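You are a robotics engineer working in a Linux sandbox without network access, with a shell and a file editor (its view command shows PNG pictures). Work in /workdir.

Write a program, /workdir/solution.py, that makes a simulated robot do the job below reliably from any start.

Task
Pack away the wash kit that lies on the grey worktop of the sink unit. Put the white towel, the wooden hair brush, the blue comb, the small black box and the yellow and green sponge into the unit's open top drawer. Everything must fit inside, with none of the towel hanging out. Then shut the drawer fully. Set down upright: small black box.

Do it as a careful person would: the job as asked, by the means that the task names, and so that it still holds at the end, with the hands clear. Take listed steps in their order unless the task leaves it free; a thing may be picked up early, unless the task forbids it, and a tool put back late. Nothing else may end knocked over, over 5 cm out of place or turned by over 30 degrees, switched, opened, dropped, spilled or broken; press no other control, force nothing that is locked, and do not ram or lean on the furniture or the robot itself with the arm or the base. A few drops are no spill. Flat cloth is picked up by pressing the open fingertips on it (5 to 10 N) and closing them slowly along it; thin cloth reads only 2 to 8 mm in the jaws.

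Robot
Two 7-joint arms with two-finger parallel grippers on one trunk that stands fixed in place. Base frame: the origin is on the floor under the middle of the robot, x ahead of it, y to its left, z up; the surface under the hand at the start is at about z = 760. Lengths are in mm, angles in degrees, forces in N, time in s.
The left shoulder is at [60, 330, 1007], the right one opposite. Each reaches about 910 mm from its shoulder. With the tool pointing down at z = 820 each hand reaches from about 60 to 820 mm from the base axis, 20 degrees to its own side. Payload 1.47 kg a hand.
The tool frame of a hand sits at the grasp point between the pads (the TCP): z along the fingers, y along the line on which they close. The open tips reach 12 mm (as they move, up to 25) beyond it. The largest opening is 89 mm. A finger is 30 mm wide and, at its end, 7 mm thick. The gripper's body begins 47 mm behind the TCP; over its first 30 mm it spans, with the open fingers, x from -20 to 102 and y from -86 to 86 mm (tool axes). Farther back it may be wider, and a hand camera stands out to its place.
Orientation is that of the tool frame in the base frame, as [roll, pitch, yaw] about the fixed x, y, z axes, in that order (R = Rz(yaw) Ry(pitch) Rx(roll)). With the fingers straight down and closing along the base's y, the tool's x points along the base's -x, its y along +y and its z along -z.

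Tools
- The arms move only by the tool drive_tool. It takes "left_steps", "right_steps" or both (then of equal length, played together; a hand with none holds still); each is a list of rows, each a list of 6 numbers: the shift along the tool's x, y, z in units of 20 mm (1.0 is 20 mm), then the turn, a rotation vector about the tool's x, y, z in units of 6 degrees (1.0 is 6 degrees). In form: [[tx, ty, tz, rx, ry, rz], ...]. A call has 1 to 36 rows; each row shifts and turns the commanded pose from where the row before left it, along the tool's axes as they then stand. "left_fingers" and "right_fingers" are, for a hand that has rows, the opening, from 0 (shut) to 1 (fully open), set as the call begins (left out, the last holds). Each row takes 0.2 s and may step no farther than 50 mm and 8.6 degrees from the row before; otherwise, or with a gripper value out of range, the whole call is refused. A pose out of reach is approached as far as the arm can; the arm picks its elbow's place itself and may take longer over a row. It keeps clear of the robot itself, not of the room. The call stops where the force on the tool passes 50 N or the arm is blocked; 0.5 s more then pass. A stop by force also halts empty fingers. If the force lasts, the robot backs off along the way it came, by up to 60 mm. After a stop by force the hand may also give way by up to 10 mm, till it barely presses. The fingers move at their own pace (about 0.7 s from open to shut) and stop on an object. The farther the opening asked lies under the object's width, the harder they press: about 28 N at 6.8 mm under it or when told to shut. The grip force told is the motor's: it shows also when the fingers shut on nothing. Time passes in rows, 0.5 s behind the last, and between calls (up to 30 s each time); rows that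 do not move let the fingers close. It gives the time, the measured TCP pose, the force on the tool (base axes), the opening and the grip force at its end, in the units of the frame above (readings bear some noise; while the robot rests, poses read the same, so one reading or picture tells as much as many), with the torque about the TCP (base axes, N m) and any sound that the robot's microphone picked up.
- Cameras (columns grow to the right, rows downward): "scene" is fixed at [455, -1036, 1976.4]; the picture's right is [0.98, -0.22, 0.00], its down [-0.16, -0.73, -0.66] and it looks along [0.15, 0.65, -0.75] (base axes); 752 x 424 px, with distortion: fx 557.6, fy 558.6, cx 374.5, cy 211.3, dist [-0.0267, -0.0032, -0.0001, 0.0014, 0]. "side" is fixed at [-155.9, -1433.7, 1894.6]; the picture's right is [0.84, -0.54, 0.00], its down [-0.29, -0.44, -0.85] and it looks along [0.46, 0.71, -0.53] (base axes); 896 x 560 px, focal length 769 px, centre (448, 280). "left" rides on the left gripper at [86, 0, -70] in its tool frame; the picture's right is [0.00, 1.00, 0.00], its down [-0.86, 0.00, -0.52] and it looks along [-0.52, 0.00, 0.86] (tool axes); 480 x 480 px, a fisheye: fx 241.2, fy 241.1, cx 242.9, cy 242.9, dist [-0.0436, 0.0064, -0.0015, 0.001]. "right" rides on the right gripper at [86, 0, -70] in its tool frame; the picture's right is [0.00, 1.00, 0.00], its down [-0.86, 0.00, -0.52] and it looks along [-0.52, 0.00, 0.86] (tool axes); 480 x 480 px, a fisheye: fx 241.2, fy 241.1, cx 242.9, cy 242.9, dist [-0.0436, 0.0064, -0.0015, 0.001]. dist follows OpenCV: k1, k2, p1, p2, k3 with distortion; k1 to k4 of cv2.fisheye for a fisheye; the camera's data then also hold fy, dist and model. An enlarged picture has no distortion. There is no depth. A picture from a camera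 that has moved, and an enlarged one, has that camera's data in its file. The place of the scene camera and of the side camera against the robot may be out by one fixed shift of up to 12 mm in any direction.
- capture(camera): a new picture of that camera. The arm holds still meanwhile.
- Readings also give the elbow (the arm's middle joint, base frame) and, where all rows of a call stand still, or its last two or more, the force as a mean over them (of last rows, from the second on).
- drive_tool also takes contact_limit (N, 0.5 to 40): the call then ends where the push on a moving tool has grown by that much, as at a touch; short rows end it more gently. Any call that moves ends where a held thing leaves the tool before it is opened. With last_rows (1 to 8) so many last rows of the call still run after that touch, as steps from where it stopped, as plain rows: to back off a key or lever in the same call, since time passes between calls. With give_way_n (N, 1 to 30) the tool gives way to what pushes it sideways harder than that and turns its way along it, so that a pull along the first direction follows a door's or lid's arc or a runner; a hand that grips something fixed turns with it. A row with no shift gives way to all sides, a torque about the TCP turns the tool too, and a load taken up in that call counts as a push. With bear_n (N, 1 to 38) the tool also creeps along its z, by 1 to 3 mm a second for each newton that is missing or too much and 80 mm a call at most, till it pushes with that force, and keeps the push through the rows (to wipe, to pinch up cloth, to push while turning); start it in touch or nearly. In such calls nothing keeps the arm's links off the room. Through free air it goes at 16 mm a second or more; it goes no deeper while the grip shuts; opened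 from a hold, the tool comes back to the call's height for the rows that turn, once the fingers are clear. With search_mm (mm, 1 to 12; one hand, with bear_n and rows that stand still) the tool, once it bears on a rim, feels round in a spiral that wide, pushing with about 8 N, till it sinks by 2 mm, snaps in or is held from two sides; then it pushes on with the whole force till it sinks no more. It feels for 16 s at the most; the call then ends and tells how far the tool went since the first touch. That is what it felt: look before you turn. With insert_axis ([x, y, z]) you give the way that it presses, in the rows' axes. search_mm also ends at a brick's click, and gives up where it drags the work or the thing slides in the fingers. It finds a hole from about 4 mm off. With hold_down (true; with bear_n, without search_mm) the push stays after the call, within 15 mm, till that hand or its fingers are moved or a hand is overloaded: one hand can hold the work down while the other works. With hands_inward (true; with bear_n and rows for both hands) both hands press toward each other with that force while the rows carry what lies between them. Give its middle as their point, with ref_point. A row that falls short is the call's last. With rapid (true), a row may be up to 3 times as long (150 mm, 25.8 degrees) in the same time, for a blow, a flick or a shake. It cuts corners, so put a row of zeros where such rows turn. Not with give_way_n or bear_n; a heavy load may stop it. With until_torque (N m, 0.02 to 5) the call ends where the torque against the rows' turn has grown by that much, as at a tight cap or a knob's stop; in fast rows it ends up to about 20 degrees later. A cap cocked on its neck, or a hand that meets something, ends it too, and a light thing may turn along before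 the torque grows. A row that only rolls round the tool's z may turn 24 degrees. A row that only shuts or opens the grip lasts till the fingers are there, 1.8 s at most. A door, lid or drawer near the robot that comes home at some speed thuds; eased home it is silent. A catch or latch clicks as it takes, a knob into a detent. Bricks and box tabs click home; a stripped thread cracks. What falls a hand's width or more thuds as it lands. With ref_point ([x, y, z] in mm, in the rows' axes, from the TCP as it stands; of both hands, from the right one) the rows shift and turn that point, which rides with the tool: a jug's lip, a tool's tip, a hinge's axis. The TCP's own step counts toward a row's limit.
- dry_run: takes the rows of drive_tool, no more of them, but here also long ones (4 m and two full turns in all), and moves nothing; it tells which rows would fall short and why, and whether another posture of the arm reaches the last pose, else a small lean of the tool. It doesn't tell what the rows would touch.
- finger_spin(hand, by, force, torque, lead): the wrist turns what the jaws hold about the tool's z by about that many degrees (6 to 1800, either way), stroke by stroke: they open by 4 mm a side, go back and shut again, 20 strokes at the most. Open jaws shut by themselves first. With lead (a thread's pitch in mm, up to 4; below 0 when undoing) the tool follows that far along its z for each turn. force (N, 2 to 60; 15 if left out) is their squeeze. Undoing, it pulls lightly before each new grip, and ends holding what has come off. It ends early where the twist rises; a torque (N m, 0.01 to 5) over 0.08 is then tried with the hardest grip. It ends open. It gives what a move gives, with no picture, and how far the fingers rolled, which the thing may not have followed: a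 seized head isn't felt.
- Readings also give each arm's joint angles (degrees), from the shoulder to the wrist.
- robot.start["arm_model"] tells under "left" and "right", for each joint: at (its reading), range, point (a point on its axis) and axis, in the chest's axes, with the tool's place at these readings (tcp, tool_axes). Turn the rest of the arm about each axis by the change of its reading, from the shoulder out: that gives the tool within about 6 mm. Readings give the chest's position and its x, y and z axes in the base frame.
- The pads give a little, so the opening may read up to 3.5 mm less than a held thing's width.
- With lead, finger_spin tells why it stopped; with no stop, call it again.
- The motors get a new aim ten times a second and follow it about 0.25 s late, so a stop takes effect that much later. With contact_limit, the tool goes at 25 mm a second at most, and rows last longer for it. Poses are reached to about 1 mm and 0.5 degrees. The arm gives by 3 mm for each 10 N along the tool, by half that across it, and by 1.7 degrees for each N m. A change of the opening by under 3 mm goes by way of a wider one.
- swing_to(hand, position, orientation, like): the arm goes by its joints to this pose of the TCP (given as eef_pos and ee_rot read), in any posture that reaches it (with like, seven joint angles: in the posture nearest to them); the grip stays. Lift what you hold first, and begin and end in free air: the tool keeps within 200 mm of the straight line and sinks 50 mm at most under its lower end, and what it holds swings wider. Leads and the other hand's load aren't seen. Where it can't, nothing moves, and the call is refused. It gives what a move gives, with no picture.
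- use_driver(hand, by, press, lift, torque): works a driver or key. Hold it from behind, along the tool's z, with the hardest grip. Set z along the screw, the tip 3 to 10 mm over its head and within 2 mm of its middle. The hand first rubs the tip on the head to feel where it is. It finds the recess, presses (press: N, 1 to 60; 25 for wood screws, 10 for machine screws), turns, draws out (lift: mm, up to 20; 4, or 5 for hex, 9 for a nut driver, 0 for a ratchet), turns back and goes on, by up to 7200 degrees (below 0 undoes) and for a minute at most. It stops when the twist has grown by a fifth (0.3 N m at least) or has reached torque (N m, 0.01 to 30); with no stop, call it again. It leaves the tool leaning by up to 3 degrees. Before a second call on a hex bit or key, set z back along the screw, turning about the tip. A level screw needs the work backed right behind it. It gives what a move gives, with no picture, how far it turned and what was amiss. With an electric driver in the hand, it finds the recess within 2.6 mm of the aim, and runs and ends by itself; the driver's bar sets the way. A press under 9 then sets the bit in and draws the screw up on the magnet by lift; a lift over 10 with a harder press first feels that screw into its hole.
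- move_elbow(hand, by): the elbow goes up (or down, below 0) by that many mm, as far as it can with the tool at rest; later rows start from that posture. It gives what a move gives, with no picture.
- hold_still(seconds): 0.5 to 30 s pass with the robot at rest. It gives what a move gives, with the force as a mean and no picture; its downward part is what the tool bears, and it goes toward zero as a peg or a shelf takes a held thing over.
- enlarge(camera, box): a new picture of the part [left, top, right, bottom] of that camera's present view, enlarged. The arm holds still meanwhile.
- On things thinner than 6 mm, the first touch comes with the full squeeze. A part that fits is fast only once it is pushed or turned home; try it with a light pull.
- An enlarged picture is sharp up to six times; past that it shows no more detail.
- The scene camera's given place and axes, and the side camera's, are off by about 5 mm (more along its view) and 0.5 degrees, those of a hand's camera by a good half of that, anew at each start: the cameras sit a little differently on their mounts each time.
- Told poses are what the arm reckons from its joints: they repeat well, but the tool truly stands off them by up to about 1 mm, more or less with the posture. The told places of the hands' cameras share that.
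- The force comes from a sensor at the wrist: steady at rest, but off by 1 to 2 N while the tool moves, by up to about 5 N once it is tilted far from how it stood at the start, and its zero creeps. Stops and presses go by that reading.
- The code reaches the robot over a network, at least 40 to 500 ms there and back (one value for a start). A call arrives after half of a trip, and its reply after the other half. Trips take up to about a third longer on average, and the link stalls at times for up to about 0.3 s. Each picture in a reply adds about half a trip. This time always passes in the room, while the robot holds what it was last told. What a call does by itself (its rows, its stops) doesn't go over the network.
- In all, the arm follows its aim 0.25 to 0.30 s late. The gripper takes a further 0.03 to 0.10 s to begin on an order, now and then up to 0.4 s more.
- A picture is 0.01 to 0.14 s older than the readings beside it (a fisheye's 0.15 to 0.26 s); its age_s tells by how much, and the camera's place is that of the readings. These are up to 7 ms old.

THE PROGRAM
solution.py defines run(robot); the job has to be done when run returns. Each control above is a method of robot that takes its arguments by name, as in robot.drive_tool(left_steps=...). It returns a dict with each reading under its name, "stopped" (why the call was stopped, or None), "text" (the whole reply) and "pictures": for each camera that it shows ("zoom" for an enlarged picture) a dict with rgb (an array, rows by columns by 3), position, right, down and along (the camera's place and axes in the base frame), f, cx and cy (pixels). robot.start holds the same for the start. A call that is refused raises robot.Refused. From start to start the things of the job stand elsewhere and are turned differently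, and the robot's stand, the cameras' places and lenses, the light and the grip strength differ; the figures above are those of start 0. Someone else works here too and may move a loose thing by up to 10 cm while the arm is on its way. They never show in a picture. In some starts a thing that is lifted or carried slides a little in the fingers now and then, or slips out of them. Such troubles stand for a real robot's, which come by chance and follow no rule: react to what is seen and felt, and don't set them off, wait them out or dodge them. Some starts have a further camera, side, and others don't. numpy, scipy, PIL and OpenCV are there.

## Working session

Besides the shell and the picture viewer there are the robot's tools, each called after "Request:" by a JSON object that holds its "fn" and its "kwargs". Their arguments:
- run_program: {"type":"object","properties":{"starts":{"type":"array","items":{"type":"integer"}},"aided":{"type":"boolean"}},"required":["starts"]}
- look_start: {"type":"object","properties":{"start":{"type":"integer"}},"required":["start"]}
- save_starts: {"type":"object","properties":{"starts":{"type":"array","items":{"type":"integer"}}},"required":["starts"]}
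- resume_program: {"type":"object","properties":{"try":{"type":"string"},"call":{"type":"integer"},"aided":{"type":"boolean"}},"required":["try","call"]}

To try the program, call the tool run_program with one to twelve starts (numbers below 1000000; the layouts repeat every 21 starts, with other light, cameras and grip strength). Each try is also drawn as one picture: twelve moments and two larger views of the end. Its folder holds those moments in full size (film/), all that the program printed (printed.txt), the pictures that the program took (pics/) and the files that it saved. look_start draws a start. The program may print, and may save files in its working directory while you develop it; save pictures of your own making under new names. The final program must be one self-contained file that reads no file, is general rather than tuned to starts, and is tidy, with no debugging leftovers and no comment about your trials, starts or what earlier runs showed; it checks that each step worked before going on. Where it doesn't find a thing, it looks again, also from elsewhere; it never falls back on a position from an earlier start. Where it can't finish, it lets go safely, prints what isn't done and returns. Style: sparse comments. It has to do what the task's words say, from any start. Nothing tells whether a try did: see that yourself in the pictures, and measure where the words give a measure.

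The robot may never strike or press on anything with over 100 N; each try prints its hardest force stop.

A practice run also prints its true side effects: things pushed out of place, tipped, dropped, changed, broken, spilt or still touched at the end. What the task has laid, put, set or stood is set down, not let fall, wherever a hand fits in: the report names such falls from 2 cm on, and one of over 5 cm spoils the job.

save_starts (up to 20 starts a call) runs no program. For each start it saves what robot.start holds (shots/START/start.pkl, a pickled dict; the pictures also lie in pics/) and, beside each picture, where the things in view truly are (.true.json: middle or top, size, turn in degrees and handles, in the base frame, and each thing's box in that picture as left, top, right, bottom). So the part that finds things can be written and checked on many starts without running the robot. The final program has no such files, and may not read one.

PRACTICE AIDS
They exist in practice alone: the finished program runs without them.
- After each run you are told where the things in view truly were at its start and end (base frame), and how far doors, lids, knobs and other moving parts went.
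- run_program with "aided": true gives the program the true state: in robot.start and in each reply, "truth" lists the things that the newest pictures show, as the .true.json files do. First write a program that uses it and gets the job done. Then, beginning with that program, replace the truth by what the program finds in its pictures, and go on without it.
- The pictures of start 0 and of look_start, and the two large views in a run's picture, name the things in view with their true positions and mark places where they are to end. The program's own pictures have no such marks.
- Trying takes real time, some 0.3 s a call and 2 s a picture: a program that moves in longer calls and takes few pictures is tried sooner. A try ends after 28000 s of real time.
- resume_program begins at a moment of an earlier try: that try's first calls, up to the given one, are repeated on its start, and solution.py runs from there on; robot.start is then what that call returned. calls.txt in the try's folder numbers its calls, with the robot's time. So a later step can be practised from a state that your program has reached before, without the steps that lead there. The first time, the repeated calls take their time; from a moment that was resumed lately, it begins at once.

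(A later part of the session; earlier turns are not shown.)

```bash
cd /workdir && cat src/60_plan.py
```

```text
CAMERA_PLACE, CAMERA_LEAN = np.array([86.0, 0.0, -70.0]), 31.0
SLOTS = {"brush": (-200, -50), "box": (-200, 100), "comb": (-112, -52), "sponge": (-112, 94)}
TOWEL, PINCH_OPENING, RELEASE, SKIM = (332.0, 175.0), 62.0, 13.0, 12.0


def tip_drop(width, tilt):
    """How far the fingertips' lowest corner lies under the TCP."""
    return tip_reach(width) * np.cos(np.radians(tilt)) + 15 * np.abs(np.sin(np.radians(tilt)))


def column(place, radius, low, high):
    return (*place[:2], (low + high) / 2, radius, radius, (high - low) / 2, 0, radius)


def holds(thing):
    """Ways to take a thing: turn of the hand, offset along the thing, width in the jaws, tips' height, cost."""
    length, width, _ = thing.size
    if thing.name == "box":
        shifts = (0,) if thing.upright else (-4, 4)
        return ([(turn, shift, width, 3, 0) for turn in (0, 180) for shift in shifts]
                + [(turn, 0, length, 3, 0) for turn in (90, 270)])
    options = {"brush": [(-10, width, 8, 0), (12, width, 8, 10), (-72, HANDLE_WIDTH, 8, 14), (-100, HANDLE_WIDTH, 8, 40)],
               "comb": [(shift, width, 0, abs(shift) ** 2 / 90) for shift in (0, -25, 25, -50, 50)],
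               "sponge": [(shift, width, 5, abs(shift) / 2) for shift in (0, -20, 20)]}[thing.name]
    if thing.name == "comb" and thing.overhangs:
        along, across = heading(thing.yaw)
        options.append((-(thing.place[0] + 24 + 40 * abs(across)) / along, width, -14, -100))
    return [(turn, *option) for turn in (0, 180) for option in options]


@dataclass
class Move:
    """How a hand comes from `hover` to `grasp`, and carries what it has taken along `path`."""
    hand: str
    hover: np.ndarray
    grasp: np.ndarray
    opening: float
    width: float
    depth: float = 0.0
    path: list = None
    goal: Thing = None


class Planner:
    """What is known of the room, and moves that keep clear of it."""

    def __init__(self, arms):
        self.arms, self.things = arms, {}
        self.jug, self.heap = None, np.zeros((0, 2))

    @property
    def hands(self):
        return sorted(SHOULDER, key=lambda hand: np.linalg.norm(self.arms.shoulder(hand)[:2] - (100, 50)))

    def surfaces(self):
        unit = self.arms.unit
        return [block(*unit.worktop()[0]), block((PANEL_IN - unit.pull, -WALL_OUT, 730), (INNER_BACK - unit.pull, WALL_OUT, FLOOR))]

    def jug_blocks(self):
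        if self.jug is None:
            return []
        u, v = self.jug
        return [column(self.jug, JUG_RIM + 12, TOP, TOP + JUG_HEIGHT + 12),
                block((u - JUG_RIM - JUG_HANDLE - 5, v - 28, TOP), (u, v + 28, TOP + JUG_HEIGHT))]

    def obstacles(self, skip=()):
        unit = self.arms.unit
        blocks = [block(*part) for part in unit.drawer()]
        blocks += [block((TOP_BACK, -900, 0), (900, TOP_LEFT, 2500)), block((0, PANEL_HALF + 40, 0), (TOP_BACK, TOP_LEFT, TOP_UNDER)),
                   block((300, 500, TOP), (TOP_BACK, 780, 1300)), column(unit.point((0, 0, 0)), 45, 0, 2000)]
        blocks += [column(self.arms.shoulder(hand), 75, 0, 1070) for hand in SHOULDER]
        return blocks + self.jug_blocks() + [part for thing in self.things.values() if thing.name not in skip for part in thing.blocks()]

    def finger_gap(self, poses, width, blocks):
        fingers = hand_spheres(round(width))[0]
        return (gaps(in_space(poses, fingers), blocks) - fingers[:, 3]).min(1)

    def body_gap(self, hand, poses, width, blocks):
        rest = hand_spheres(round(width))[1]
        forearm, radius = self.arms.forearm(hand, poses)
        points = np.concatenate([in_space(poses, rest), forearm], 1)
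        return (gaps(points, blocks) - np.r_[rest[:, 3], [radius] * forearm.shape[1]]).min(1)

    def gap(self, hand, poses, width, blocks):
        return np.minimum(self.finger_gap(poses, width, blocks), self.body_gap(hand, poses, width, blocks))

    def free(self, hand, waypoints, width, margin=14.0):
        """Whether the empty hand can follow the waypoints; it may keep the nearness that their ends have."""
        poses = along(waypoints)
        if not self.arms.reaches(hand, poses[1:], 4).all():
            return False
        gap = self.gap(hand, poses, width, self.obstacles() + self.surfaces())
        return gap.min() > min(margin, gap[0] - 1, gap[-1] - 1)

    def route(self, hand, goal, width):
        """Waypoints for the empty hand to the goal, or None."""
        start, shoulder = self.arms.aim[hand], self.arms.shoulder(hand)

        def level(pose, z):
            return raised(pose, max(z - pose[2], 0))

        def drawn_in(pose):
            way = pose[:2] - shoulder[:2]
            place = shoulder[:2] + way * np.clip(np.linalg.norm(way), 400, 540) / np.linalg.norm(way)
            return np.r_[place, np.clip(pose[2], 1090, 1200), pose[3], np.clip(pose[4], 0, 20), 0]

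        options = [[]]
        for z in (max(start[2], goal[2]), 1010, 1090):
            options += [[level(start, z)], [level(goal, z)], [level(start, z), level(goal, z)]]
        middle = drawn_in((start + goal) / 2)
        for via in ([drawn_in(start)], [drawn_in(goal)], [drawn_in(start), drawn_in(goal)], [drawn_in(start), middle, drawn_in(goal)]):
            options += [via, [level(start, 990), *via], [*via, level(goal, 990)], [level(start, 990), *via, level(goal, 990)]]
        for via in options:
            if self.free(hand, [start, *via, goal], width) and self.arms.feasible(hand, [*via, goal]):
                return [*via, goal]
        return None

    def park(self, hand):
        place = self.arms.unit.point(np.add(SHOULDER[hand], (250, np.sign(SHOULDER[hand][1]) * 230, 170)))
        return np.r_[place, self.arms.azimuth(hand, place), 0, 0]

    def viewpoints(self, hand, target, distance, turn=0.0):
        """Poses from which the hand's camera looks at the target, the best first."""
        blocks = self.obstacles() + self.surfaces()
        for lean, off in itertools.product((0, 10, -10, 20, -20, 30, 40), (turn, turn / 2, 0)):
            yaw = self.arms.azimuth(hand, target) + off
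            pose = np.r_[target, yaw, CAMERA_LEAN + lean, 0]
            pose[:3] -= distance * np.r_[np.sin(np.radians(lean)) * heading(yaw), -np.cos(np.radians(lean))]
            pose[:3] -= tool_axes(pose) @ CAMERA_PLACE
            if self.arms.reaches(hand, pose, -5)[0] and self.gap(hand, pose, OPEN, blocks)[0] > 25:
                yield pose

    @staticmethod
    def hovers(poses, back=55.0, up=45.0):
        hovers = np.array(poses, float)
        hovers[..., :3] += [0, 0, up] - back * tool_axes(poses)[..., 2]
        return hovers

    def lifted(self, hand, pose, by):
        """The pose raised, and drawn toward the shoulder as far as the arm's reach asks."""
        inward = -heading(self.arms.azimuth(hand, pose))
        options = raised(pose, by) + np.outer([0, 10, 20, 35], np.r_[inward, 0, 0, 0, 0])
        return options[np.argmax(self.arms.reaches(hand, options))]

    def withdrawn(self, hand, pose, width):
        """Where the open hand goes after letting go: up if it can, else back from the worktop's edge."""
        by, blocks = 100 if pose[2] < TOP + 60 else 30, self.surfaces()[:1]
        options = [self.lifted(hand, pose - [back, 0, 0, 0, 0, 0], by * share) for share in (1, 0.5) for back in (0, 40, 80)]
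        return max(options, key=lambda end: min(self.gap(hand, np.linspace(pose, end, 6)[1:], width, blocks).min(), 5))

    def grasps(self, hand, thing, skews, tilts):
        """Grasps that are in reach and clear of the rest, the best first."""
        rows = np.array([(*hold, skew, tilt) for hold in holds(thing) for skew in skews for tilt in tilts])
        turn, shift, width, height, cost, skew, tilt = rows.T
        poses = np.c_[thing.world(np.outer(shift, [1, 0, 0])), thing.yaw + turn + skew, tilt, 0 * tilt]
        pad = [(-np.clip(t, -12, 12), 0, tip_reach(w)) if thing.name == "comb" else (0, 0, tip_reach(w) - 12)
               for t, w in zip(tilt, width)]
        poses[:, :2] -= np.einsum("nij,nj->ni", tool_axes(poses), pad)[:, :2]
        poses[:, 2] += height + [tip_drop(w, t) for w, t in zip(width, tilt)]
        poses = self.arms.unwound(hand, poses)
        hovers = self.hovers(poses)
        cost = cost + np.abs(tilt) + 2 * np.abs(skew) + np.abs(poses[:, 3] - self.arms.azimuth(hand, poses)) / 12
        cost += np.maximum(self.arms.stretch(hand, hovers) - REACH_MAX + 15, 0) / 2
        usable = np.flatnonzero(self.arms.reaches(hand, poses) & self.arms.reaches(hand, hovers))
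        others, queue = self.obstacles((thing.name,)), [(cost[k], k, None) for k in usable]
        heapq.heapify(queue)
        while queue:
            price, k, move = heapq.heappop(queue)
            if move:
                yield move
                continue
            way = np.linspace(poses[k], hovers[k], 6)
            for spare in (26, 15):
                opening = min(width[k] + spare + abs(skew[k]) * 0.6, OPEN)
                gap = min(self.finger_gap(way, opening, others).min() + 2, self.finger_gap(way, opening, thing.blocks()).min() + 4,
                          *[self.body_gap(hand, way, w, others + self.surfaces()).min() for w in (opening, width[k])],
                          self.body_gap(hand, way, width[k], thing.blocks()).min() + 3,
                          self.finger_gap(way, opening, self.surfaces()).min() + 2 if height[k] < 0 else 100)
                if gap > 6:
                    price += max(14 - gap, 0) + (26 - spare) / 2 + max(35 - self.gap(hand, way, opening, self.jug_blocks()).min(), 0)
                    heapq.heappush(queue, (price, k, Move(hand, hovers[k], poses[k], opening, width[k], max(-height[k], 0))))
                    break

    def neighbours(self, thing, in_drawer):
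        """What the thing must keep clear of; the sponge may lie on the comb."""
        return self.obstacles((thing.name, "comb") if thing.name == "sponge" and in_drawer else (thing.name,))

    def spots(self, thing, region):
        """Free places for the thing, as rows of u, v, yaw and cost, the best first."""
        pull, yaws = self.arms.unit.pull, range(0, 360, 30)
        if region == "drawer":
            home = np.add(SLOTS[thing.name], (350 - pull, 0))
            us, vs = home[0] + np.arange(-120, 121, 10), home[1] + np.arange(-240, 241, 10)
            us, vs = us[(us > INNER_FRONT - pull) & (us < -40)], vs[np.abs(vs) < WALL_IN]
        elif region == "edge":
            home, us, vs, yaws = np.array([28, np.clip(thing.place[1], -40, 40)]), [28], np.arange(-130, 131, 10), (0, 180)
        else:
            home, us, vs = np.array([75, 20]), np.arange(75, 300, 25), np.arange(-130, 300, 25)
        spots = np.array(list(itertools.product(us, vs, yaws, [0])), float)
        spots[:, 3] = np.linalg.norm(spots[:, :2] - home, axis=1)
        footprint = thing.footprint()
        middle = (footprint.min(0) + footprint.max(0)) / 2
        poses = np.c_[spots[:, :2], np.full(len(spots), (FLOOR if region == "drawer" else TOP) + 2), spots[:, 2], 0 * spots[:, :2]]
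        points = in_space(poses, footprint - middle)
        spots[:, :2] = in_space(poses, -middle[None])[:, 0, :2]
        margin = gaps(points, self.neighbours(thing, region == "drawer")).min(1)
        if region == "drawer":
            good = (margin > 9) & (points[..., 0].max(1) < -15)
            spots[:, 3] += 400 * (gaps(points, self.obstacles((thing.name,))) < 3).mean(1)
            if len(self.heap):
                covered = (cKDTree(self.heap).query(points[..., :2], distance_upper_bound=8)[0] < 8).mean(1)
                spots[:, 3] += covered * (2000 if thing.name == "box" else 150)
        elif region == "edge":
            good = margin > 25
        else:
            good = (margin > 35) & (points[..., 0].min(1) > 25) & (points[..., 1].min(1) > TOP_RIGHT + 25)
            good &= points[..., 1].max(1) < SINK_RIM[1] - 15
        spots = spots[good]
        return spots[np.argsort(spots[:, 3])]

    def carry(self, move, thing, spots, base, limit, flip):
        """Fill in the way from the grasp to a spot that costs at most `limit` more than the best; `flip` stands the thing on its end."""
        hand, arms, size = move.hand, self.arms, SIZES[thing.name] if flip else thing.size
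        centre = (thing.world(np.array([0, 0, thing.size[2] / 2])) - move.grasp[:3]) @ tool_axes(move.grasp)
        poses = np.tile(move.grasp, (len(spots), 1))
        poses[:, 3] += spots[:, 2] - thing.yaw
        poses[:, 4] += flip
        poses[:, :3] = np.c_[spots[:, :2], np.full(len(spots), base + size[2] / 2 + move.depth)] - tool_axes(poses) @ centre
        poses = arms.unwound(hand, poses)
        twist = np.abs(poses[:, 3] - arms.azimuth(hand, poses))
        cost = spots[:, 3] + (np.abs(wrap(poses[:, 3] - 90, 180)) if base == FLOOR else twist)
        usable = (cost < cost.min() + limit) & arms.reaches(hand, poses) & arms.reaches(hand, raised(poses, TOP + 40 - base))
        cost += (np.abs(poses[:, 3] - move.grasp[3]) + twist) / 12
        if base == TOP:
            usable &= arms.reaches(hand, poses * [1, 1, 1, 1, 0.1, 0] + [0, 0, 100, 0, 0, 0])
        others, surfaces, opening = self.neighbours(thing, base == FLOOR), self.surfaces(), min(move.width + RELEASE, OPEN)

        def has_room(k):
            way = np.linspace(poses[k], raised(poses[k], TOP + 40 - base), 7)
            return (self.finger_gap(way[:3], opening, others).min() > 5 and self.finger_gap(way[0], move.width, surfaces)[0] > -0.5
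                    and self.body_gap(hand, way, opening, others + surfaces).min() > 7)

        for k in itertools.islice(filter(has_room, sorted(np.flatnonzero(usable), key=lambda k: cost[k])[:150]), 4):
            for path in self.carry_paths(move, thing, poses[k], base, flip):
                if self.carries(move, thing, along(path[:-1])):
                    return replace(move, path=path, goal=Thing(thing.name, spots[k, :2], spots[k, 2], base, size))
        return None

    def carries(self, move, thing, poses):
        """Whether the hand and its load keep clear of everything at these poses."""
        outline = np.vstack([thing.footprint() + [0, 0, z] for z in (0, thing.size[2])])
        load = in_space(poses, (thing.world(outline) - move.grasp[:3]) @ tool_axes(move.grasp))
        blocks = self.obstacles((thing.name,)) + self.surfaces()
        low = load[load[..., 2] < FLOOR + 35]
        if len(low) and len(self.heap) and cKDTree(self.heap).query(low[:, :2])[0].min() < 8:
            return False
        return (self.arms.reaches(move.hand, poses, 3).all() and gaps(load, blocks).min() > 6
                and self.gap(move.hand, poses, move.width, blocks).min() > 4)

    def carry_paths(self, move, thing, goal, base, flip):
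        """Ways from the grasp to the goal: low ones first, and into or out of the drawer only over the worktop's front edge."""
        heights = [thing.base + SKIM, FLOOR + 52] if thing.in_drawer and base == FLOOR else [] if flip else [TOP + SKIM, TOP + 42]
        backs, sideways = ((0, 50, 100), (0,)) if thing.in_drawer else ((0,), (0, -60, 60, -120, 120))
        for height, back, aside, share in itertools.product(heights + [TOP + 65], backs, sideways, (0.5, 1, 0)):
            height += move.depth
            clear = raised(move.grasp, min(FLOOR + 52, height) - thing.base)
            path = [clear, clear - [back, 0, 0, 0, 0, 0]] if thing.in_drawer else []
            start = self.lifted(move.hand, move.grasp - [back, 0, 0, 0, 0, 0], height - thing.base)
            end = raised(goal, height - base - move.depth)
            via = start + share * (end - start)
            via[:3] = (start[:3] + end[:3]) / 2
            if (base == FLOOR) != thing.in_drawer:
                outer = start if base == FLOOR else end
                via[:2] = min(outer[0], 70), np.clip(outer[1], -90, 90)
            detour = (start + via) / 2 if base == FLOOR else via
            detour[:2] += aside * heading(bearing(via - start) + 90)
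            if aside and (self.arms.unit.support(detour) != TOP or detour[0] < 30):
                continue
            over = [raised(goal, PANEL_TOP + 12 - FLOOR)] if base == FLOOR and height > TOP else []
            path += [start, *[detour] * bool(aside), via, end, *over, goal]
            yield [pose for pose, last in zip(path, [move.grasp] + path) if np.abs(pose - last).max() > 1]

    def moves(self, thing, may_shift):
        """Moves into the drawer or, where that helps and is allowed, to a handier place on the worktop; the best first."""
        leaning, skews = range(-35, 61, 5), (0, -10, 10, -20, 20)
        fetch = [("worktop", skews, leaning, np.inf, 0)] * may_shift
        if thing.name == "box" and not thing.upright:
            stages = [("worktop", (0,), (55, 50), np.inf, -90), ("worktop", (0,), (-35, -40), np.inf, 90), *fetch]
        else:
            stages = [("drawer", (0,), range(-10, 21, 5), 45, 0), *fetch * (not thing.in_drawer), ("drawer", (0,), leaning, np.inf, 0)]
            if thing.name == "comb" and may_shift and not thing.in_drawer:
                stages = stages[::2] if thing.overhangs else [("edge", skews, leaning, np.inf, 0), *fetch, *stages[::2]]
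        spots = {region: self.spots(thing, region) for region in {stage[0] for stage in stages}}
        for hand, (region, skews, tilts, limit, flip) in itertools.product(self.hands, stages):
            places = spots[region]
            if region == "worktop" and not flip:
                gain = np.linalg.norm(thing.place - (75, 20)) - np.linalg.norm(places[:, :2] - (75, 20), axis=1)
                places = places[(gain > 30) | (np.abs(wrap(places[:, 2] - thing.yaw, 180)) > 40) | thing.in_drawer]
            for grasp in itertools.islice(self.grasps(hand, thing, skews, tilts), 10 * bool(len(places))):
                if not flip or abs(wrap(grasp.grasp[3] - thing.yaw, 180)) < 45:
                    if move := self.carry(grasp, thing, places, FLOOR if region == "drawer" else TOP, limit, flip):
                        yield move

    def pinches(self, hand, points, base):
        """Pinches of the towel that covers these points, each with its way to the drawer, the best first."""
        arms, tree = self.arms, cKDTree(points)
        rim = cv2.convexHull(np.float32(points))[:, 0]
        places = points[np.unique(np.round(points / 12), axis=0, return_index=True)[1]]
        hang = np.linalg.norm(places[:, None] - rim, axis=2).max(1)
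        if len(places) * 12 ** 2 < 0.85 * np.prod(TOWEL):
            hang = np.minimum(hang + np.hypot(*TOWEL) / 2, TOWEL[0])
        k, off, tilt = np.array(list(itertools.product(range(len(places)), (0, -25, 25, -90, 90), range(0, 31, 5)))).T
        poses = np.c_[places[k], base + 4 + tip_drop(PINCH_OPENING, tilt), arms.azimuth(hand, places[k]) + off, tilt, 0 * tilt]
        poses[:, :2] -= (tool_axes(poses) @ [-8, 0, tip_reach(PINCH_OPENING)])[:, :2]
        pads = plane_grid([-24, 0, 22], np.array([-1, 0, 1]) * (PINCH_OPENING / 2 + 16), tip_reach(PINCH_OPENING)).reshape(-1, 3)
        outside = (tree.query(in_space(poses, pads)[..., :2], distance_upper_bound=4)[0] > 4).sum(1)
        hovers = self.hovers(poses)
        cost = hang[k] + 5 * tilt + np.abs(off) / 3 + 80 * outside + np.maximum(arms.stretch(hand, hovers) - REACH_MAX + 15, 0)
        usable = np.flatnonzero(arms.reaches(hand, poses) & arms.reaches(hand, hovers) & (outside < 5))
        others = self.obstacles()
        for i in sorted(usable, key=lambda i: cost[i])[:400]:
            way = np.linspace(poses[i], hovers[i], 5)
            if min(self.gap(hand, way, width, others).min() for width in (PINCH_OPENING, 5)) > 8:
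                path = self.towel_path(hand, poses[i], hang[k[i]])
                if path:
                    yield Move(hand, hovers[i], poses[i], PINCH_OPENING, 5.0, path=path)

    def towel_path(self, hand, pinch, hang):
        """Up until the towel hangs free, over the drawer, and down into its rear."""
        arms, blocks = self.arms, self.obstacles() + self.surfaces()
        height, front = TOP + hang + 55, INNER_FRONT - arms.unit.pull
        inward = -heading(arms.azimuth(hand, pinch))
        tops = [np.r_[pinch[:2] + shift * inward, height, pinch[3], tilt, 0]
                for shift in (0, 30, 60, 100) for tilt in np.arange(pinch[4], 61, 5)]
        for top in [top for top in tops if arms.reaches(hand, top, -4)[0]][:2]:
            for yaw, tilt in itertools.product((0, -20, 20), (30, 20, 10)):
                yaw = arms.unwound(hand, [0, 0, 0, yaw, 0, 0])[3]
                low = np.array([front * 0.42, 0, FLOOR + 150, yaw, tilt, 0])
                end = np.array([front * 0.25, 0, FLOOR + 52, yaw, 35, 0])
                path = [self.lifted(hand, pinch, 50), top, raised(low, height - low[2]), low, end]
                poses = along(path)
                if arms.reaches(hand, poses, 2).all() and self.gap(hand, poses, 44, blocks).min() > 7:
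                    return path
        return None

    def tuck(self, hand, place, opening):
        """A stroke of the fingertips just over the drawer's floor, from `place` to the worktop's edge."""
        blocks = self.obstacles()
        for inward, yaw, (depth, lean), tilt in itertools.product((0, 15, 30, 50), (0, -20, 20), ((-8, 50), (-45, 35)), (25, 10, 0, -15)):
            v, yaw = place[1] - np.sign(place[1]) * inward, self.arms.unwound(hand, [0, 0, 0, yaw, 0, 0])[3]
            way = np.linspace([place[0], v, 0, yaw, tilt, 0], [depth, v, 0, yaw, lean, 0], 7)
            way[:, :2] -= (tool_axes(way) @ [15, 0, tip_reach(opening)])[:, :2]
            way[:, 2] = FLOOR + 3 + tip_drop(opening, way[:, 4])
            above, back = raised(way[0], 150), raised(way[-1] - [70, 0, 0, 0, 15, 0], 60)
            poses = along([above, *way, back])
            if self.arms.reaches(hand, poses).all() and self.gap(hand, poses, opening, blocks + self.surfaces()[:1]).min() > 6:
                return above, way, back
        return None

    def pushes(self, hand):
        """Poses with the shut fingertips on the drawer's front, and how far each can push it, the best first."""
        arms, pull = self.arms, self.arms.unit.pull
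        rows = np.array(list(itertools.product((0,), (-165, -140, 0, 140, 165), (790, 825, 858), range(0, 360, 30),
                                               range(0, 76, 15), range(-75, 76, 15))), float)
        ahead = tool_axes(rows)[..., 2]
        rows = rows[(ahead[:, 0] > 0.4) & (ahead[:, 2] < -0.2) & ((rows[:, 1] != 0) | (rows[:, 2] > 830))]
        fingers = hand_spheres(0)[0]
        rows[:, 0] = PANEL_OUT - pull - (in_space(rows, fingers)[..., 0] + fingers[:, 3]).max(1)
        rows = arms.unwound(hand, rows)
        strokes = np.linspace(-30, pull + 8, 12)
        reach = np.array([arms.reaches(hand, rows + [stroke, 0, 0, 0, 0, 0], -4) for stroke in strokes]).cumprod(0).sum(0)
        twist = np.abs(rows[:, 3] - arms.azimuth(hand, rows + [pull / 2, 0, 0, 0, 0, 0]))
        cost = twist / 3 + rows[:, 4] / 2 + np.abs(rows[:, 5]) + np.abs(rows[:, 1]) / 20
        drawer, fixed = self.obstacles()[:5], self.obstacles()[5:] + self.surfaces()[:1]
        found = []
        for k in sorted(np.flatnonzero(reach > 6), key=lambda k: cost[k]):
            if self.body_gap(hand, rows[k], 0, drawer)[0] > 10 and self.finger_gap(rows[k], 0, drawer[1:])[0] > 8:
                way = rows[k] + np.outer(strokes[:reach[k]], [1, 0, 0, 0, 0, 0])
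                count = np.cumprod(self.gap(hand, way, 0, fixed) > np.interp(strokes[:reach[k]], [pull - 60, pull + 8], [30, 2])).sum()
                if count == len(strokes) or count > 6 and pull > 200:
                    found.append((cost[k] - 6 * count, rows[k], strokes[count - 1]))
        return [(pose, stroke) for _, pose, stroke in sorted(found, key=lambda entry: entry[0])]
```

```bash
cd /workdir && cat src/70_job.py
```

```text
NAMES = {"towel": "the towel", "brush": "the hair brush", "comb": "the comb", "box": "the black box", "sponge": "the sponge"}
DRAWER_ZOOM = [110, 110, 370, 370]


class Job:
    def __init__(self, robot):
        self.arms = Arms(robot)
        self.plan = Planner(self.arms)
        self.hand, self.load = None, None
        self.packed, self.fallen, self.shut = set(), set(), False
        self.towel, self.empty_drawer = np.zeros((0, 2)), None

    def use(self, hand):
        if self.hand not in (None, hand):
            self.park(self.hand)
        self.hand = hand
        self.arms.tidy_posture(hand)

    def reach(self, hand, pose, width=OPEN, then=()):
        """Bring the empty hand to the pose, provided that the arm can go on from there through `then`."""
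        self.use(hand)
        there = np.abs(self.arms.aim[hand] - pose).max() < 0.5 and abs(self.arms.width(hand) - width) < 3
        route = [pose] if there else self.plan.route(hand, pose, max(width, self.arms.width(hand)))
        log("reach", hand, pose, route and len(route), self.arms.reading[hand + "_joint angles"])  #dbg
        if not route or len(then) and not self.arms.feasible(hand, [*route, *then]):
            log("not feasible", hand, pose, bool(route))  #dbg
            return False
        if not there:
            self.arms.go(hand, route, width=width)
        return True

    def park(self, hand):
        route = self.plan.route(hand, self.plan.park(hand), OPEN)
        log("park", hand, route and len(route))  #dbg
        if not route:
            raise Trouble(f"no way to draw back the {hand} arm")
        self.arms.go(hand, route)

    def look_from(self, target, distance, turn=0.0, zoom=None):
        for hand in self.plan.hands:
            for pose in itertools.islice(self.plan.viewpoints(hand, np.array(target, float), distance, turn), 4):
                if self.reach(hand, pose):
                    return self.arms.picture(hand, zoom)
        raise Trouble("no place to look from")

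    def scene(self, view):
        return Colours(view.placed(self.arms.unit), self.arms.unit)

    def note(self, scene):
        """Update what is known of the things from this picture; gives those that it shows."""
        things, seen = self.plan.things, {}
        for name in SIZES:
            thing, old = scene.find(name, things), things.get(name)
            shift = np.linalg.norm(thing.place - old.place) if thing and old else 0
            if thing and thing.error < (4.8 if shift < 160 else 3):
                seen[name] = thing
                if not old or thing.error < old.error + 0.5 or shift > 6 * thing.error:
                    things[name] = thing
        log_seen(self, seen)  #dbg
        return seen

    def find_unit(self):
        robot = self.arms.robot
        views = [View(picture, name if name in SHOULDER else None) for name, picture in robot.start["pictures"].items()]
        for _ in range(3):
            fits = [fit_unit([view for view in views if view.hand], guess) for guess in unit_guesses(views)]
            unit, agree, share = max(fits, key=lambda fit: fit[1])
            log("unit", [unit.x, unit.y, unit.yaw, unit.pull], agree, share * 100)  #dbg
            if share > 0.55 and agree > 80:
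                self.arms.set_unit(unit)
                return views
            for hand, way in (("left", -1), ("right", 1)):
                self.arms.drive(hand, [[0, 0, 0, 0, 0, way]] * 8 + [[0] * 6] * 2)
                views.append(self.arms.picture(hand))
        raise Trouble("the sink unit was not found")

    def survey(self):
        views = self.find_unit()
        self.plan.jug = find_jug([self.scene(view) for view in views])[0]
        self.park(self.plan.hands[1])
        views.append(self.look_from(self.drawer_middle(), 390))
        self.empty_drawer = self.arms.picture(self.hand, DRAWER_ZOOM)
        views += [self.look_from((220, 200, TOP), 380, 25), self.look_from((280, -60, TOP), 380, -25)]
        unit, agree, share = fit_unit([view for view in views if view.hand], self.arms.unit, (8, 5, 4))
        log("unit", [unit.x, unit.y, unit.yaw, unit.pull], agree, share * 100, unit.mounts[self.hand] * 10)  #dbg
        self.arms.set_unit(unit)
        scenes = [self.scene(view) for view in views]
        self.plan.jug = find_jug(scenes)[0]
        log("jug", self.plan.jug, find_jug(scenes)[1] * 1000, [find_jug([s])[0] for s in scenes[-2:]])  #dbg
        for scene in scenes[-3:]:
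            self.note(scene)
        self.towel = towel_on_worktop(scenes[-1])
        for name in SIZES:
            if name not in self.plan.things:
                self.search(name)

    def drawer_middle(self):
        return (INNER_FRONT - self.arms.unit.pull) / 2, 0, FLOOR + 20

    def search(self, name):
        """Look for a thing from one place after another."""
        spots = [((180, 120, TOP), 360, 0), (self.drawer_middle(), 330, 0), ((300, 220, TOP), 280, -25), ((280, -60, TOP), 300, 25),
                 ((90, 250, TOP), 260, 25), ((90, -60, TOP), 260, -25), (self.drawer_middle(), 300, 45)]
        for spot in spots:
            if name in self.note(self.scene(self.look_from(*spot))):
                return self.plan.things[name]
        return None

    def close_look(self, hand, thing):
        """The thing as the hand's camera sees it from where it is, or None."""
        self.plan.things[thing.name] = thing
        view = self.arms.picture(hand)
        seen = self.note(self.scene(view)).get(thing.name)
        if thing.name == "box":
            middle = (seen or thing).world(np.array([0, 0, 20]))
            col, row = view.placed(self.arms.unit).project(middle).clip(80, np.array(view.size) - 81).astype(int).tolist()
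            zoom = self.note(self.scene(self.arms.picture(hand, [col - 80, row - 80, col + 80, row + 80]))).get("box")
            seen = next((fit for fit in (zoom, seen) if fit and fit.error < 3.5), None)
        self.plan.things[thing.name] = seen
        if not seen:
            del self.plan.things[thing.name]
        return seen

    def lower(self, hand, pose, beyond, limit):
        """Go straight down to the pose and a little beyond, until something is touched; gives the height over the pose."""
        stopped = None
        if self.arms.aim[hand][2] > pose[2] + 14:
            stopped = self.arms.move(hand, [raised(pose, 12)], step=5, contact_limit=limit)
        if not stopped:
            stopped = self.arms.move(hand, [raised(pose, -beyond)], step=2.5, contact_limit=limit)
        log("lower", self.arms.aim[hand][2] - pose[2], self.arms.force(hand), self.arms.width(hand), (stopped or "")[:70])  #dbg
        return self.arms.aim[hand][2] - pose[2], bool(stopped)

    def back_off(self, hand, move):
        self.arms.fingers(hand, move.opening)
        self.arms.go(hand, [move.hover])

    def approach(self, move):
        """Bring the open fingers down round the thing; false if they meet something on the way."""
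        hand, near = move.hand, move.grasp + (move.hover - move.grasp) * 0.14
        self.arms.go(hand, [move.hover], width=move.opening)
        if self.arms.move(hand, [near], step=5, contact_limit=4):
            log("approach stopped", self.arms.aim[hand] - move.grasp, self.arms.force(hand))  #dbg
            return False
        return True

    def pinch(self, move):
        hand = move.hand
        if not self.approach(move) and self.arms.aim[hand][2] > move.grasp[2] + 70:
            return False
        self.lower(hand, np.r_[self.arms.aim[hand][:2], move.grasp[2:]], 10, 3)
        self.arms.fingers(hand, move.opening, 3, bear_n=7)
        for width in (49, 36, 22, 9, 0):
            self.arms.fingers(hand, width, 2, bear_n=7)
        self.arms.fingers(hand, 0, 2)
        log("pinched", self.arms.measured(hand), self.arms.width(hand) * 10, self.arms.force(hand))  #dbg
        return 1.2 < self.arms.width(hand) < 24

    def carry_towel(self, move):
        hand = move.hand
        self.arms.aim[hand] = self.arms.measured(hand)
        stopped = self.arms.move(hand, move.path[:3], step=22)
        if not stopped and self.arms.width(hand) > 1.2:
            self.arms.fingers(hand, None, 4)
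            stopped = self.arms.move(hand, move.path[3:], step=18)
        log("towel carried", self.arms.measured(hand), self.arms.width(hand) * 10, self.arms.force(hand), stopped)  #dbg
        self.arms.fingers(hand, 44)
        if self.arms.aim[hand][2] < TOP:
            self.arms.go(hand, [move.path[3], raised(move.path[3], 70)], step=25)

    def move_towel(self, points, base):
        hand = self.plan.hands[0]
        for move in itertools.islice(self.plan.pinches(hand, points, base), 8):
            if self.reach(hand, move.hover, move.opening, [move.grasp, *move.path]):
                break
        else:
            raise Trouble("the towel is out of reach")
        log("pinch", move.grasp, move.path[1])  #dbg
        if base == TOP:
            seen = towel_on_worktop(self.scene(self.arms.picture(hand)), strict=0)
            pads = in_space(move.grasp, np.array([[-8, y * move.opening / 2, 20] for y in (-1, 1)]))[0, :, :2]
            if not len(seen) or min(cv2.pointPolygonTest(cv2.convexHull(np.float32(seen)), tuple(pad), True) for pad in pads) < -6:
                log("towel not under the hand", len(seen) * 9 / 1000)  #dbg
                return
        if self.pinch(move):
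            self.carry_towel(move)
        else:
            self.back_off(hand, move)

    def look_into_drawer(self):
        """The drawer from above, and whether anything lies over its rim."""
        scene = self.scene(self.look_from(self.drawer_middle(), 390, zoom=DRAWER_ZOOM))
        self.plan.heap, over = towel_in_drawer(scene, self.scene(self.empty_drawer))
        log("heap", len(self.plan.heap) * 9 / 1000, len(self.plan.heap) and [self.plan.heap.min(0), self.plan.heap.max(0)], over)  #dbg
        return scene, over

    def tuck_towel(self):
        """Push the towel to the drawer's rear, stroke by stroke, to leave bare floor for the rest."""
        hand, count = self.hand, np.inf
        for _ in range(3):
            ahead = self.plan.heap[self.plan.heap[:, 0] < -90]
            if not 30 < len(ahead) < 0.7 * count:
                return
            count = len(ahead)
            way = self.plan.tuck(hand, (ahead[:, 0].min() - 15, np.average(ahead[:, 1], weights=-80 - ahead[:, 0])), 56)
            if not way or not self.reach(hand, way[0], 56, [*way[1][::2], way[2]]):
                return
            _, steps, back = way
            self.arms.go(hand, [raised(steps[0], 70)])
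            if self.lower(hand, steps[0], 0, 4)[0] < 10:
                stopped = self.arms.move(hand, steps[[2, 4, 6]], step=10)
                log("tucked", self.arms.measured(hand), self.arms.force(hand), stopped)  #dbg
                self.arms.go(hand, [back])
            self.arms.go(hand, [raised(self.arms.aim[hand], 120)])
            self.look_into_drawer()

    def pack_towel(self):
        for attempt in range(7):
            if len(self.towel):
                self.move_towel(self.towel, TOP)
            middle = self.towel.mean(0) if len(self.towel) else (200, 100 * (-1) ** attempt)
            self.towel = towel_on_worktop(self.scene(self.look_from((*np.multiply(middle, 0.8), TOP), 400)))
            log("towel left", len(self.towel) * 9 / 1000)  #dbg
            if len(self.towel):
                continue
            over_rim = self.look_into_drawer()[1]
            if len(self.plan.heap) and over_rim:
                self.move_towel(self.plan.heap, FLOOR)
            elif len(self.plan.heap):
                self.tuck_towel()
                return True
        return False

    def grip(self, move, thing):
        """Close on the thing; false if it isn't there or isn't held as planned."""
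        hand, arms = move.hand, self.arms
        if not self.approach(move):
            return False
        if thing.name == "comb" and not move.depth:
            height, touched = self.lower(hand, raised(move.grasp, -3), 6 + (thing.base - FLOOR) * thing.in_drawer, 3)
            if not touched or height > (20 if thing.in_drawer else 4):
                return False
            arms.go(hand, [raised(arms.aim[hand], tip_drop(move.width, move.grasp[4]) - tip_drop(move.opening, move.grasp[4]))])
        elif arms.move(hand, [move.grasp], step=4, contact_limit=4):
            return False
        if not self.scene(arms.picture(hand)).confirms(thing):
            log("not confirmed")  #dbg
            return False
        arms.fingers(hand, move.width - 22 if thing.name == "sponge" else 0)
        log("grip", thing.name, arms.measured(hand) - move.grasp, arms.width(hand), arms.reading[hand + "_gripper_force"], arms.force(hand))  #dbg
        return self.holds(move, thing)

    def holds(self, move, thing):
        width, force = self.arms.width(move.hand), self.arms.reading[move.hand + "_gripper_force"]
        return force > 2 and (thing.name == "sponge" or -7 < width - move.width < 14)

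    def set_down(self, move, thing):
        """Carry the thing to its goal and let go once it rests there; false if it was lost or found no rest."""
        hand, arms, goal = move.hand, self.arms, move.path[-1]
        self.load = move
        stopped = arms.move(hand, move.path[:1], step=12) or arms.move(hand, move.path[1:-1], step=25)
        log("carried", arms.measured(hand), arms.width(hand), arms.reading[hand + "_gripper_force"], arms.force(hand), stopped)  #dbg
        log_held(self, move, thing)  #dbg
        height = np.inf
        for limit in (5, 12):
            if self.holds(move, thing) and height > 12:
                if np.abs(arms.aim[hand] - goal)[:2].max() > 15:
                    raise Trouble(f"{NAMES[thing.name]} did not get to its place")
                height = self.lower(hand, goal, 8, limit)[0]
        rested = self.holds(move, thing) and height < 20
        self.release()
        return rested

    def release(self):
        hand, arms, width = self.load.hand, self.arms, min(self.load.width + RELEASE, OPEN)
        self.load = None
        arms.fingers(hand, width)
        arms.go(hand, [self.plan.withdrawn(hand, arms.aim[hand], width)], step=20)

    def let_go(self):
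        """After trouble: put down whatever is held, back where it was taken, and lift the hand."""
        arms, move = self.arms, self.load
        try:
            if move:
                way = [move.grasp, *move.path]
                passed = np.argmin([np.linalg.norm(pose[:3] - arms.aim[move.hand][:3]) for pose in way])
                arms.move(move.hand, way[max(passed, 1):0:-1], step=20)
                self.lower(move.hand, move.grasp, 8, 5)
                self.release()
            elif self.hand and arms.aim[self.hand][2] < TOP + 60:
                arms.go(self.hand, [self.plan.withdrawn(self.hand, arms.aim[self.hand], arms.width(self.hand))], step=20)
        except (Trouble, arms.robot.Refused) as trouble:
            print("Could not draw back:", trouble)

    def get_ready(self, thing, may_shift):
        """Hover over the thing for the best move that the arm can carry through."""
        for move in itertools.islice(self.plan.moves(thing, may_shift), 8):
            if self.reach(move.hand, move.hover, move.opening, [move.grasp, *move.path]):
                return move
        log("no move", thing.name)  #dbg
        return None

    def pack(self, name):
        """Bring the thing into the drawer; one that has slipped is picked up again and set down, where the hand fits in."""
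        things, shifts, doubted = self.plan.things, 0, False
        for _ in range(10):
            thing = things.get(name) or self.search(name)
            move = thing and self.get_ready(thing, shifts < 2)
            if not move:
                if not thing or doubted:
                    break
                doubted = True
                del things[name]
                continue
            seen = self.close_look(move.hand, thing)
            if seen and seen.stowed and name not in self.fallen:
                return True
            if not seen or np.linalg.norm(seen.place - thing.place) > 30:
                continue
            move = self.get_ready(seen, shifts < 2)
            if not move:
                break
            log("move", name, move.grasp, move.opening, move.path[0][2] - move.grasp[2], move.path[-1], len(move.path))  #dbg
            if not self.grip(move, seen):
                self.back_off(move.hand, move)
                continue
            self.fallen.add(name)
            if self.set_down(move, seen):
                self.fallen.discard(name)
                shifts += not move.goal.in_drawer
            seen = self.close_look(move.hand, move.goal)
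            if seen and seen.stowed and name not in self.fallen:
                return True
        return name in things and things[name].stowed

    def push_drawer(self):
        """One stroke on the drawer's front; true once it has met its stop."""
        arms, unit = self.arms, self.arms.unit
        options = ((hand, pose, stroke) for hand in self.plan.hands for pose, stroke in self.plan.pushes(hand)[:12])
        for hand, pose, stroke in options:
            before, end = pose - [30, 0, 0, 0, 0, 0], pose + [stroke, 0, 0, 0, 0, 0]
            if self.reach(hand, before, 0, [end]):
                break
        else:
            raise Trouble("no way to push the drawer")
        log("push", hand, pose, stroke, arms.reading[hand + "_joint angles"])  #dbg
        home = pose[0] + unit.pull
        stopped = arms.move(hand, [np.r_[min(end[0], home - 15), end[1:]]], step=5, contact_limit=28)
        log("pushed", arms.measured(hand), arms.force(hand), stopped)  #dbg
        if not stopped and end[0] > home:
            stopped = arms.move(hand, [end + [6, 0, 0, 0, 0, 0]], step=2, contact_limit=14)
        unit.pull = float(np.clip(home - arms.measured(hand)[0], 0, unit.pull))
        log("pushed", unit.pull * 10, arms.force(hand), arms.reading["text"][-300:])  #dbg
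        arms.go(hand, [np.r_[max(before[0], arms.aim[hand][0] - 110), before[1:]]], step=20)
        return bool(stopped) and unit.pull < 6

    def inspect(self):
        """Take off the list whatever no longer lies in the drawer as it should."""
        scene, over_rim = self.look_into_drawer()
        seen = self.note(scene)
        if over_rim:
            self.packed.discard("towel")
        for name in [name for name in SIZES if name in self.packed]:
            thing = seen.get(name) or self.search(name)
            if thing and not thing.stowed:
                self.packed.discard(name)

    def attempt(self, step, *arguments):
        try:
            return step(*arguments)
        except (Trouble, self.arms.robot.Refused) as trouble:
            print("Trouble:", trouble)
            self.let_go()
            return False

    def work(self):
        self.survey()
        for _ in range(3):
            for name in NAMES:
                if name not in self.packed and (self.attempt(self.pack_towel) if name == "towel" else self.attempt(self.pack, name)):
                    self.packed.add(name)
            self.inspect()
            if len(self.packed) == len(NAMES):
                self.plan.things.clear()
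                self.shut = any(self.attempt(self.push_drawer) for _ in range(4))
                return


def run(robot):
    job = Job(robot)
    log_start(job)  #dbg
    job.attempt(job.work)
    missing = [f"{words} is not packed" for name, words in NAMES.items() if name not in job.packed]
    missing += [] if job.shut else ["the drawer is not shut"]
    print("Not done: " + "; ".join(missing) if missing else "The wash kit is packed and the drawer is shut.")
```

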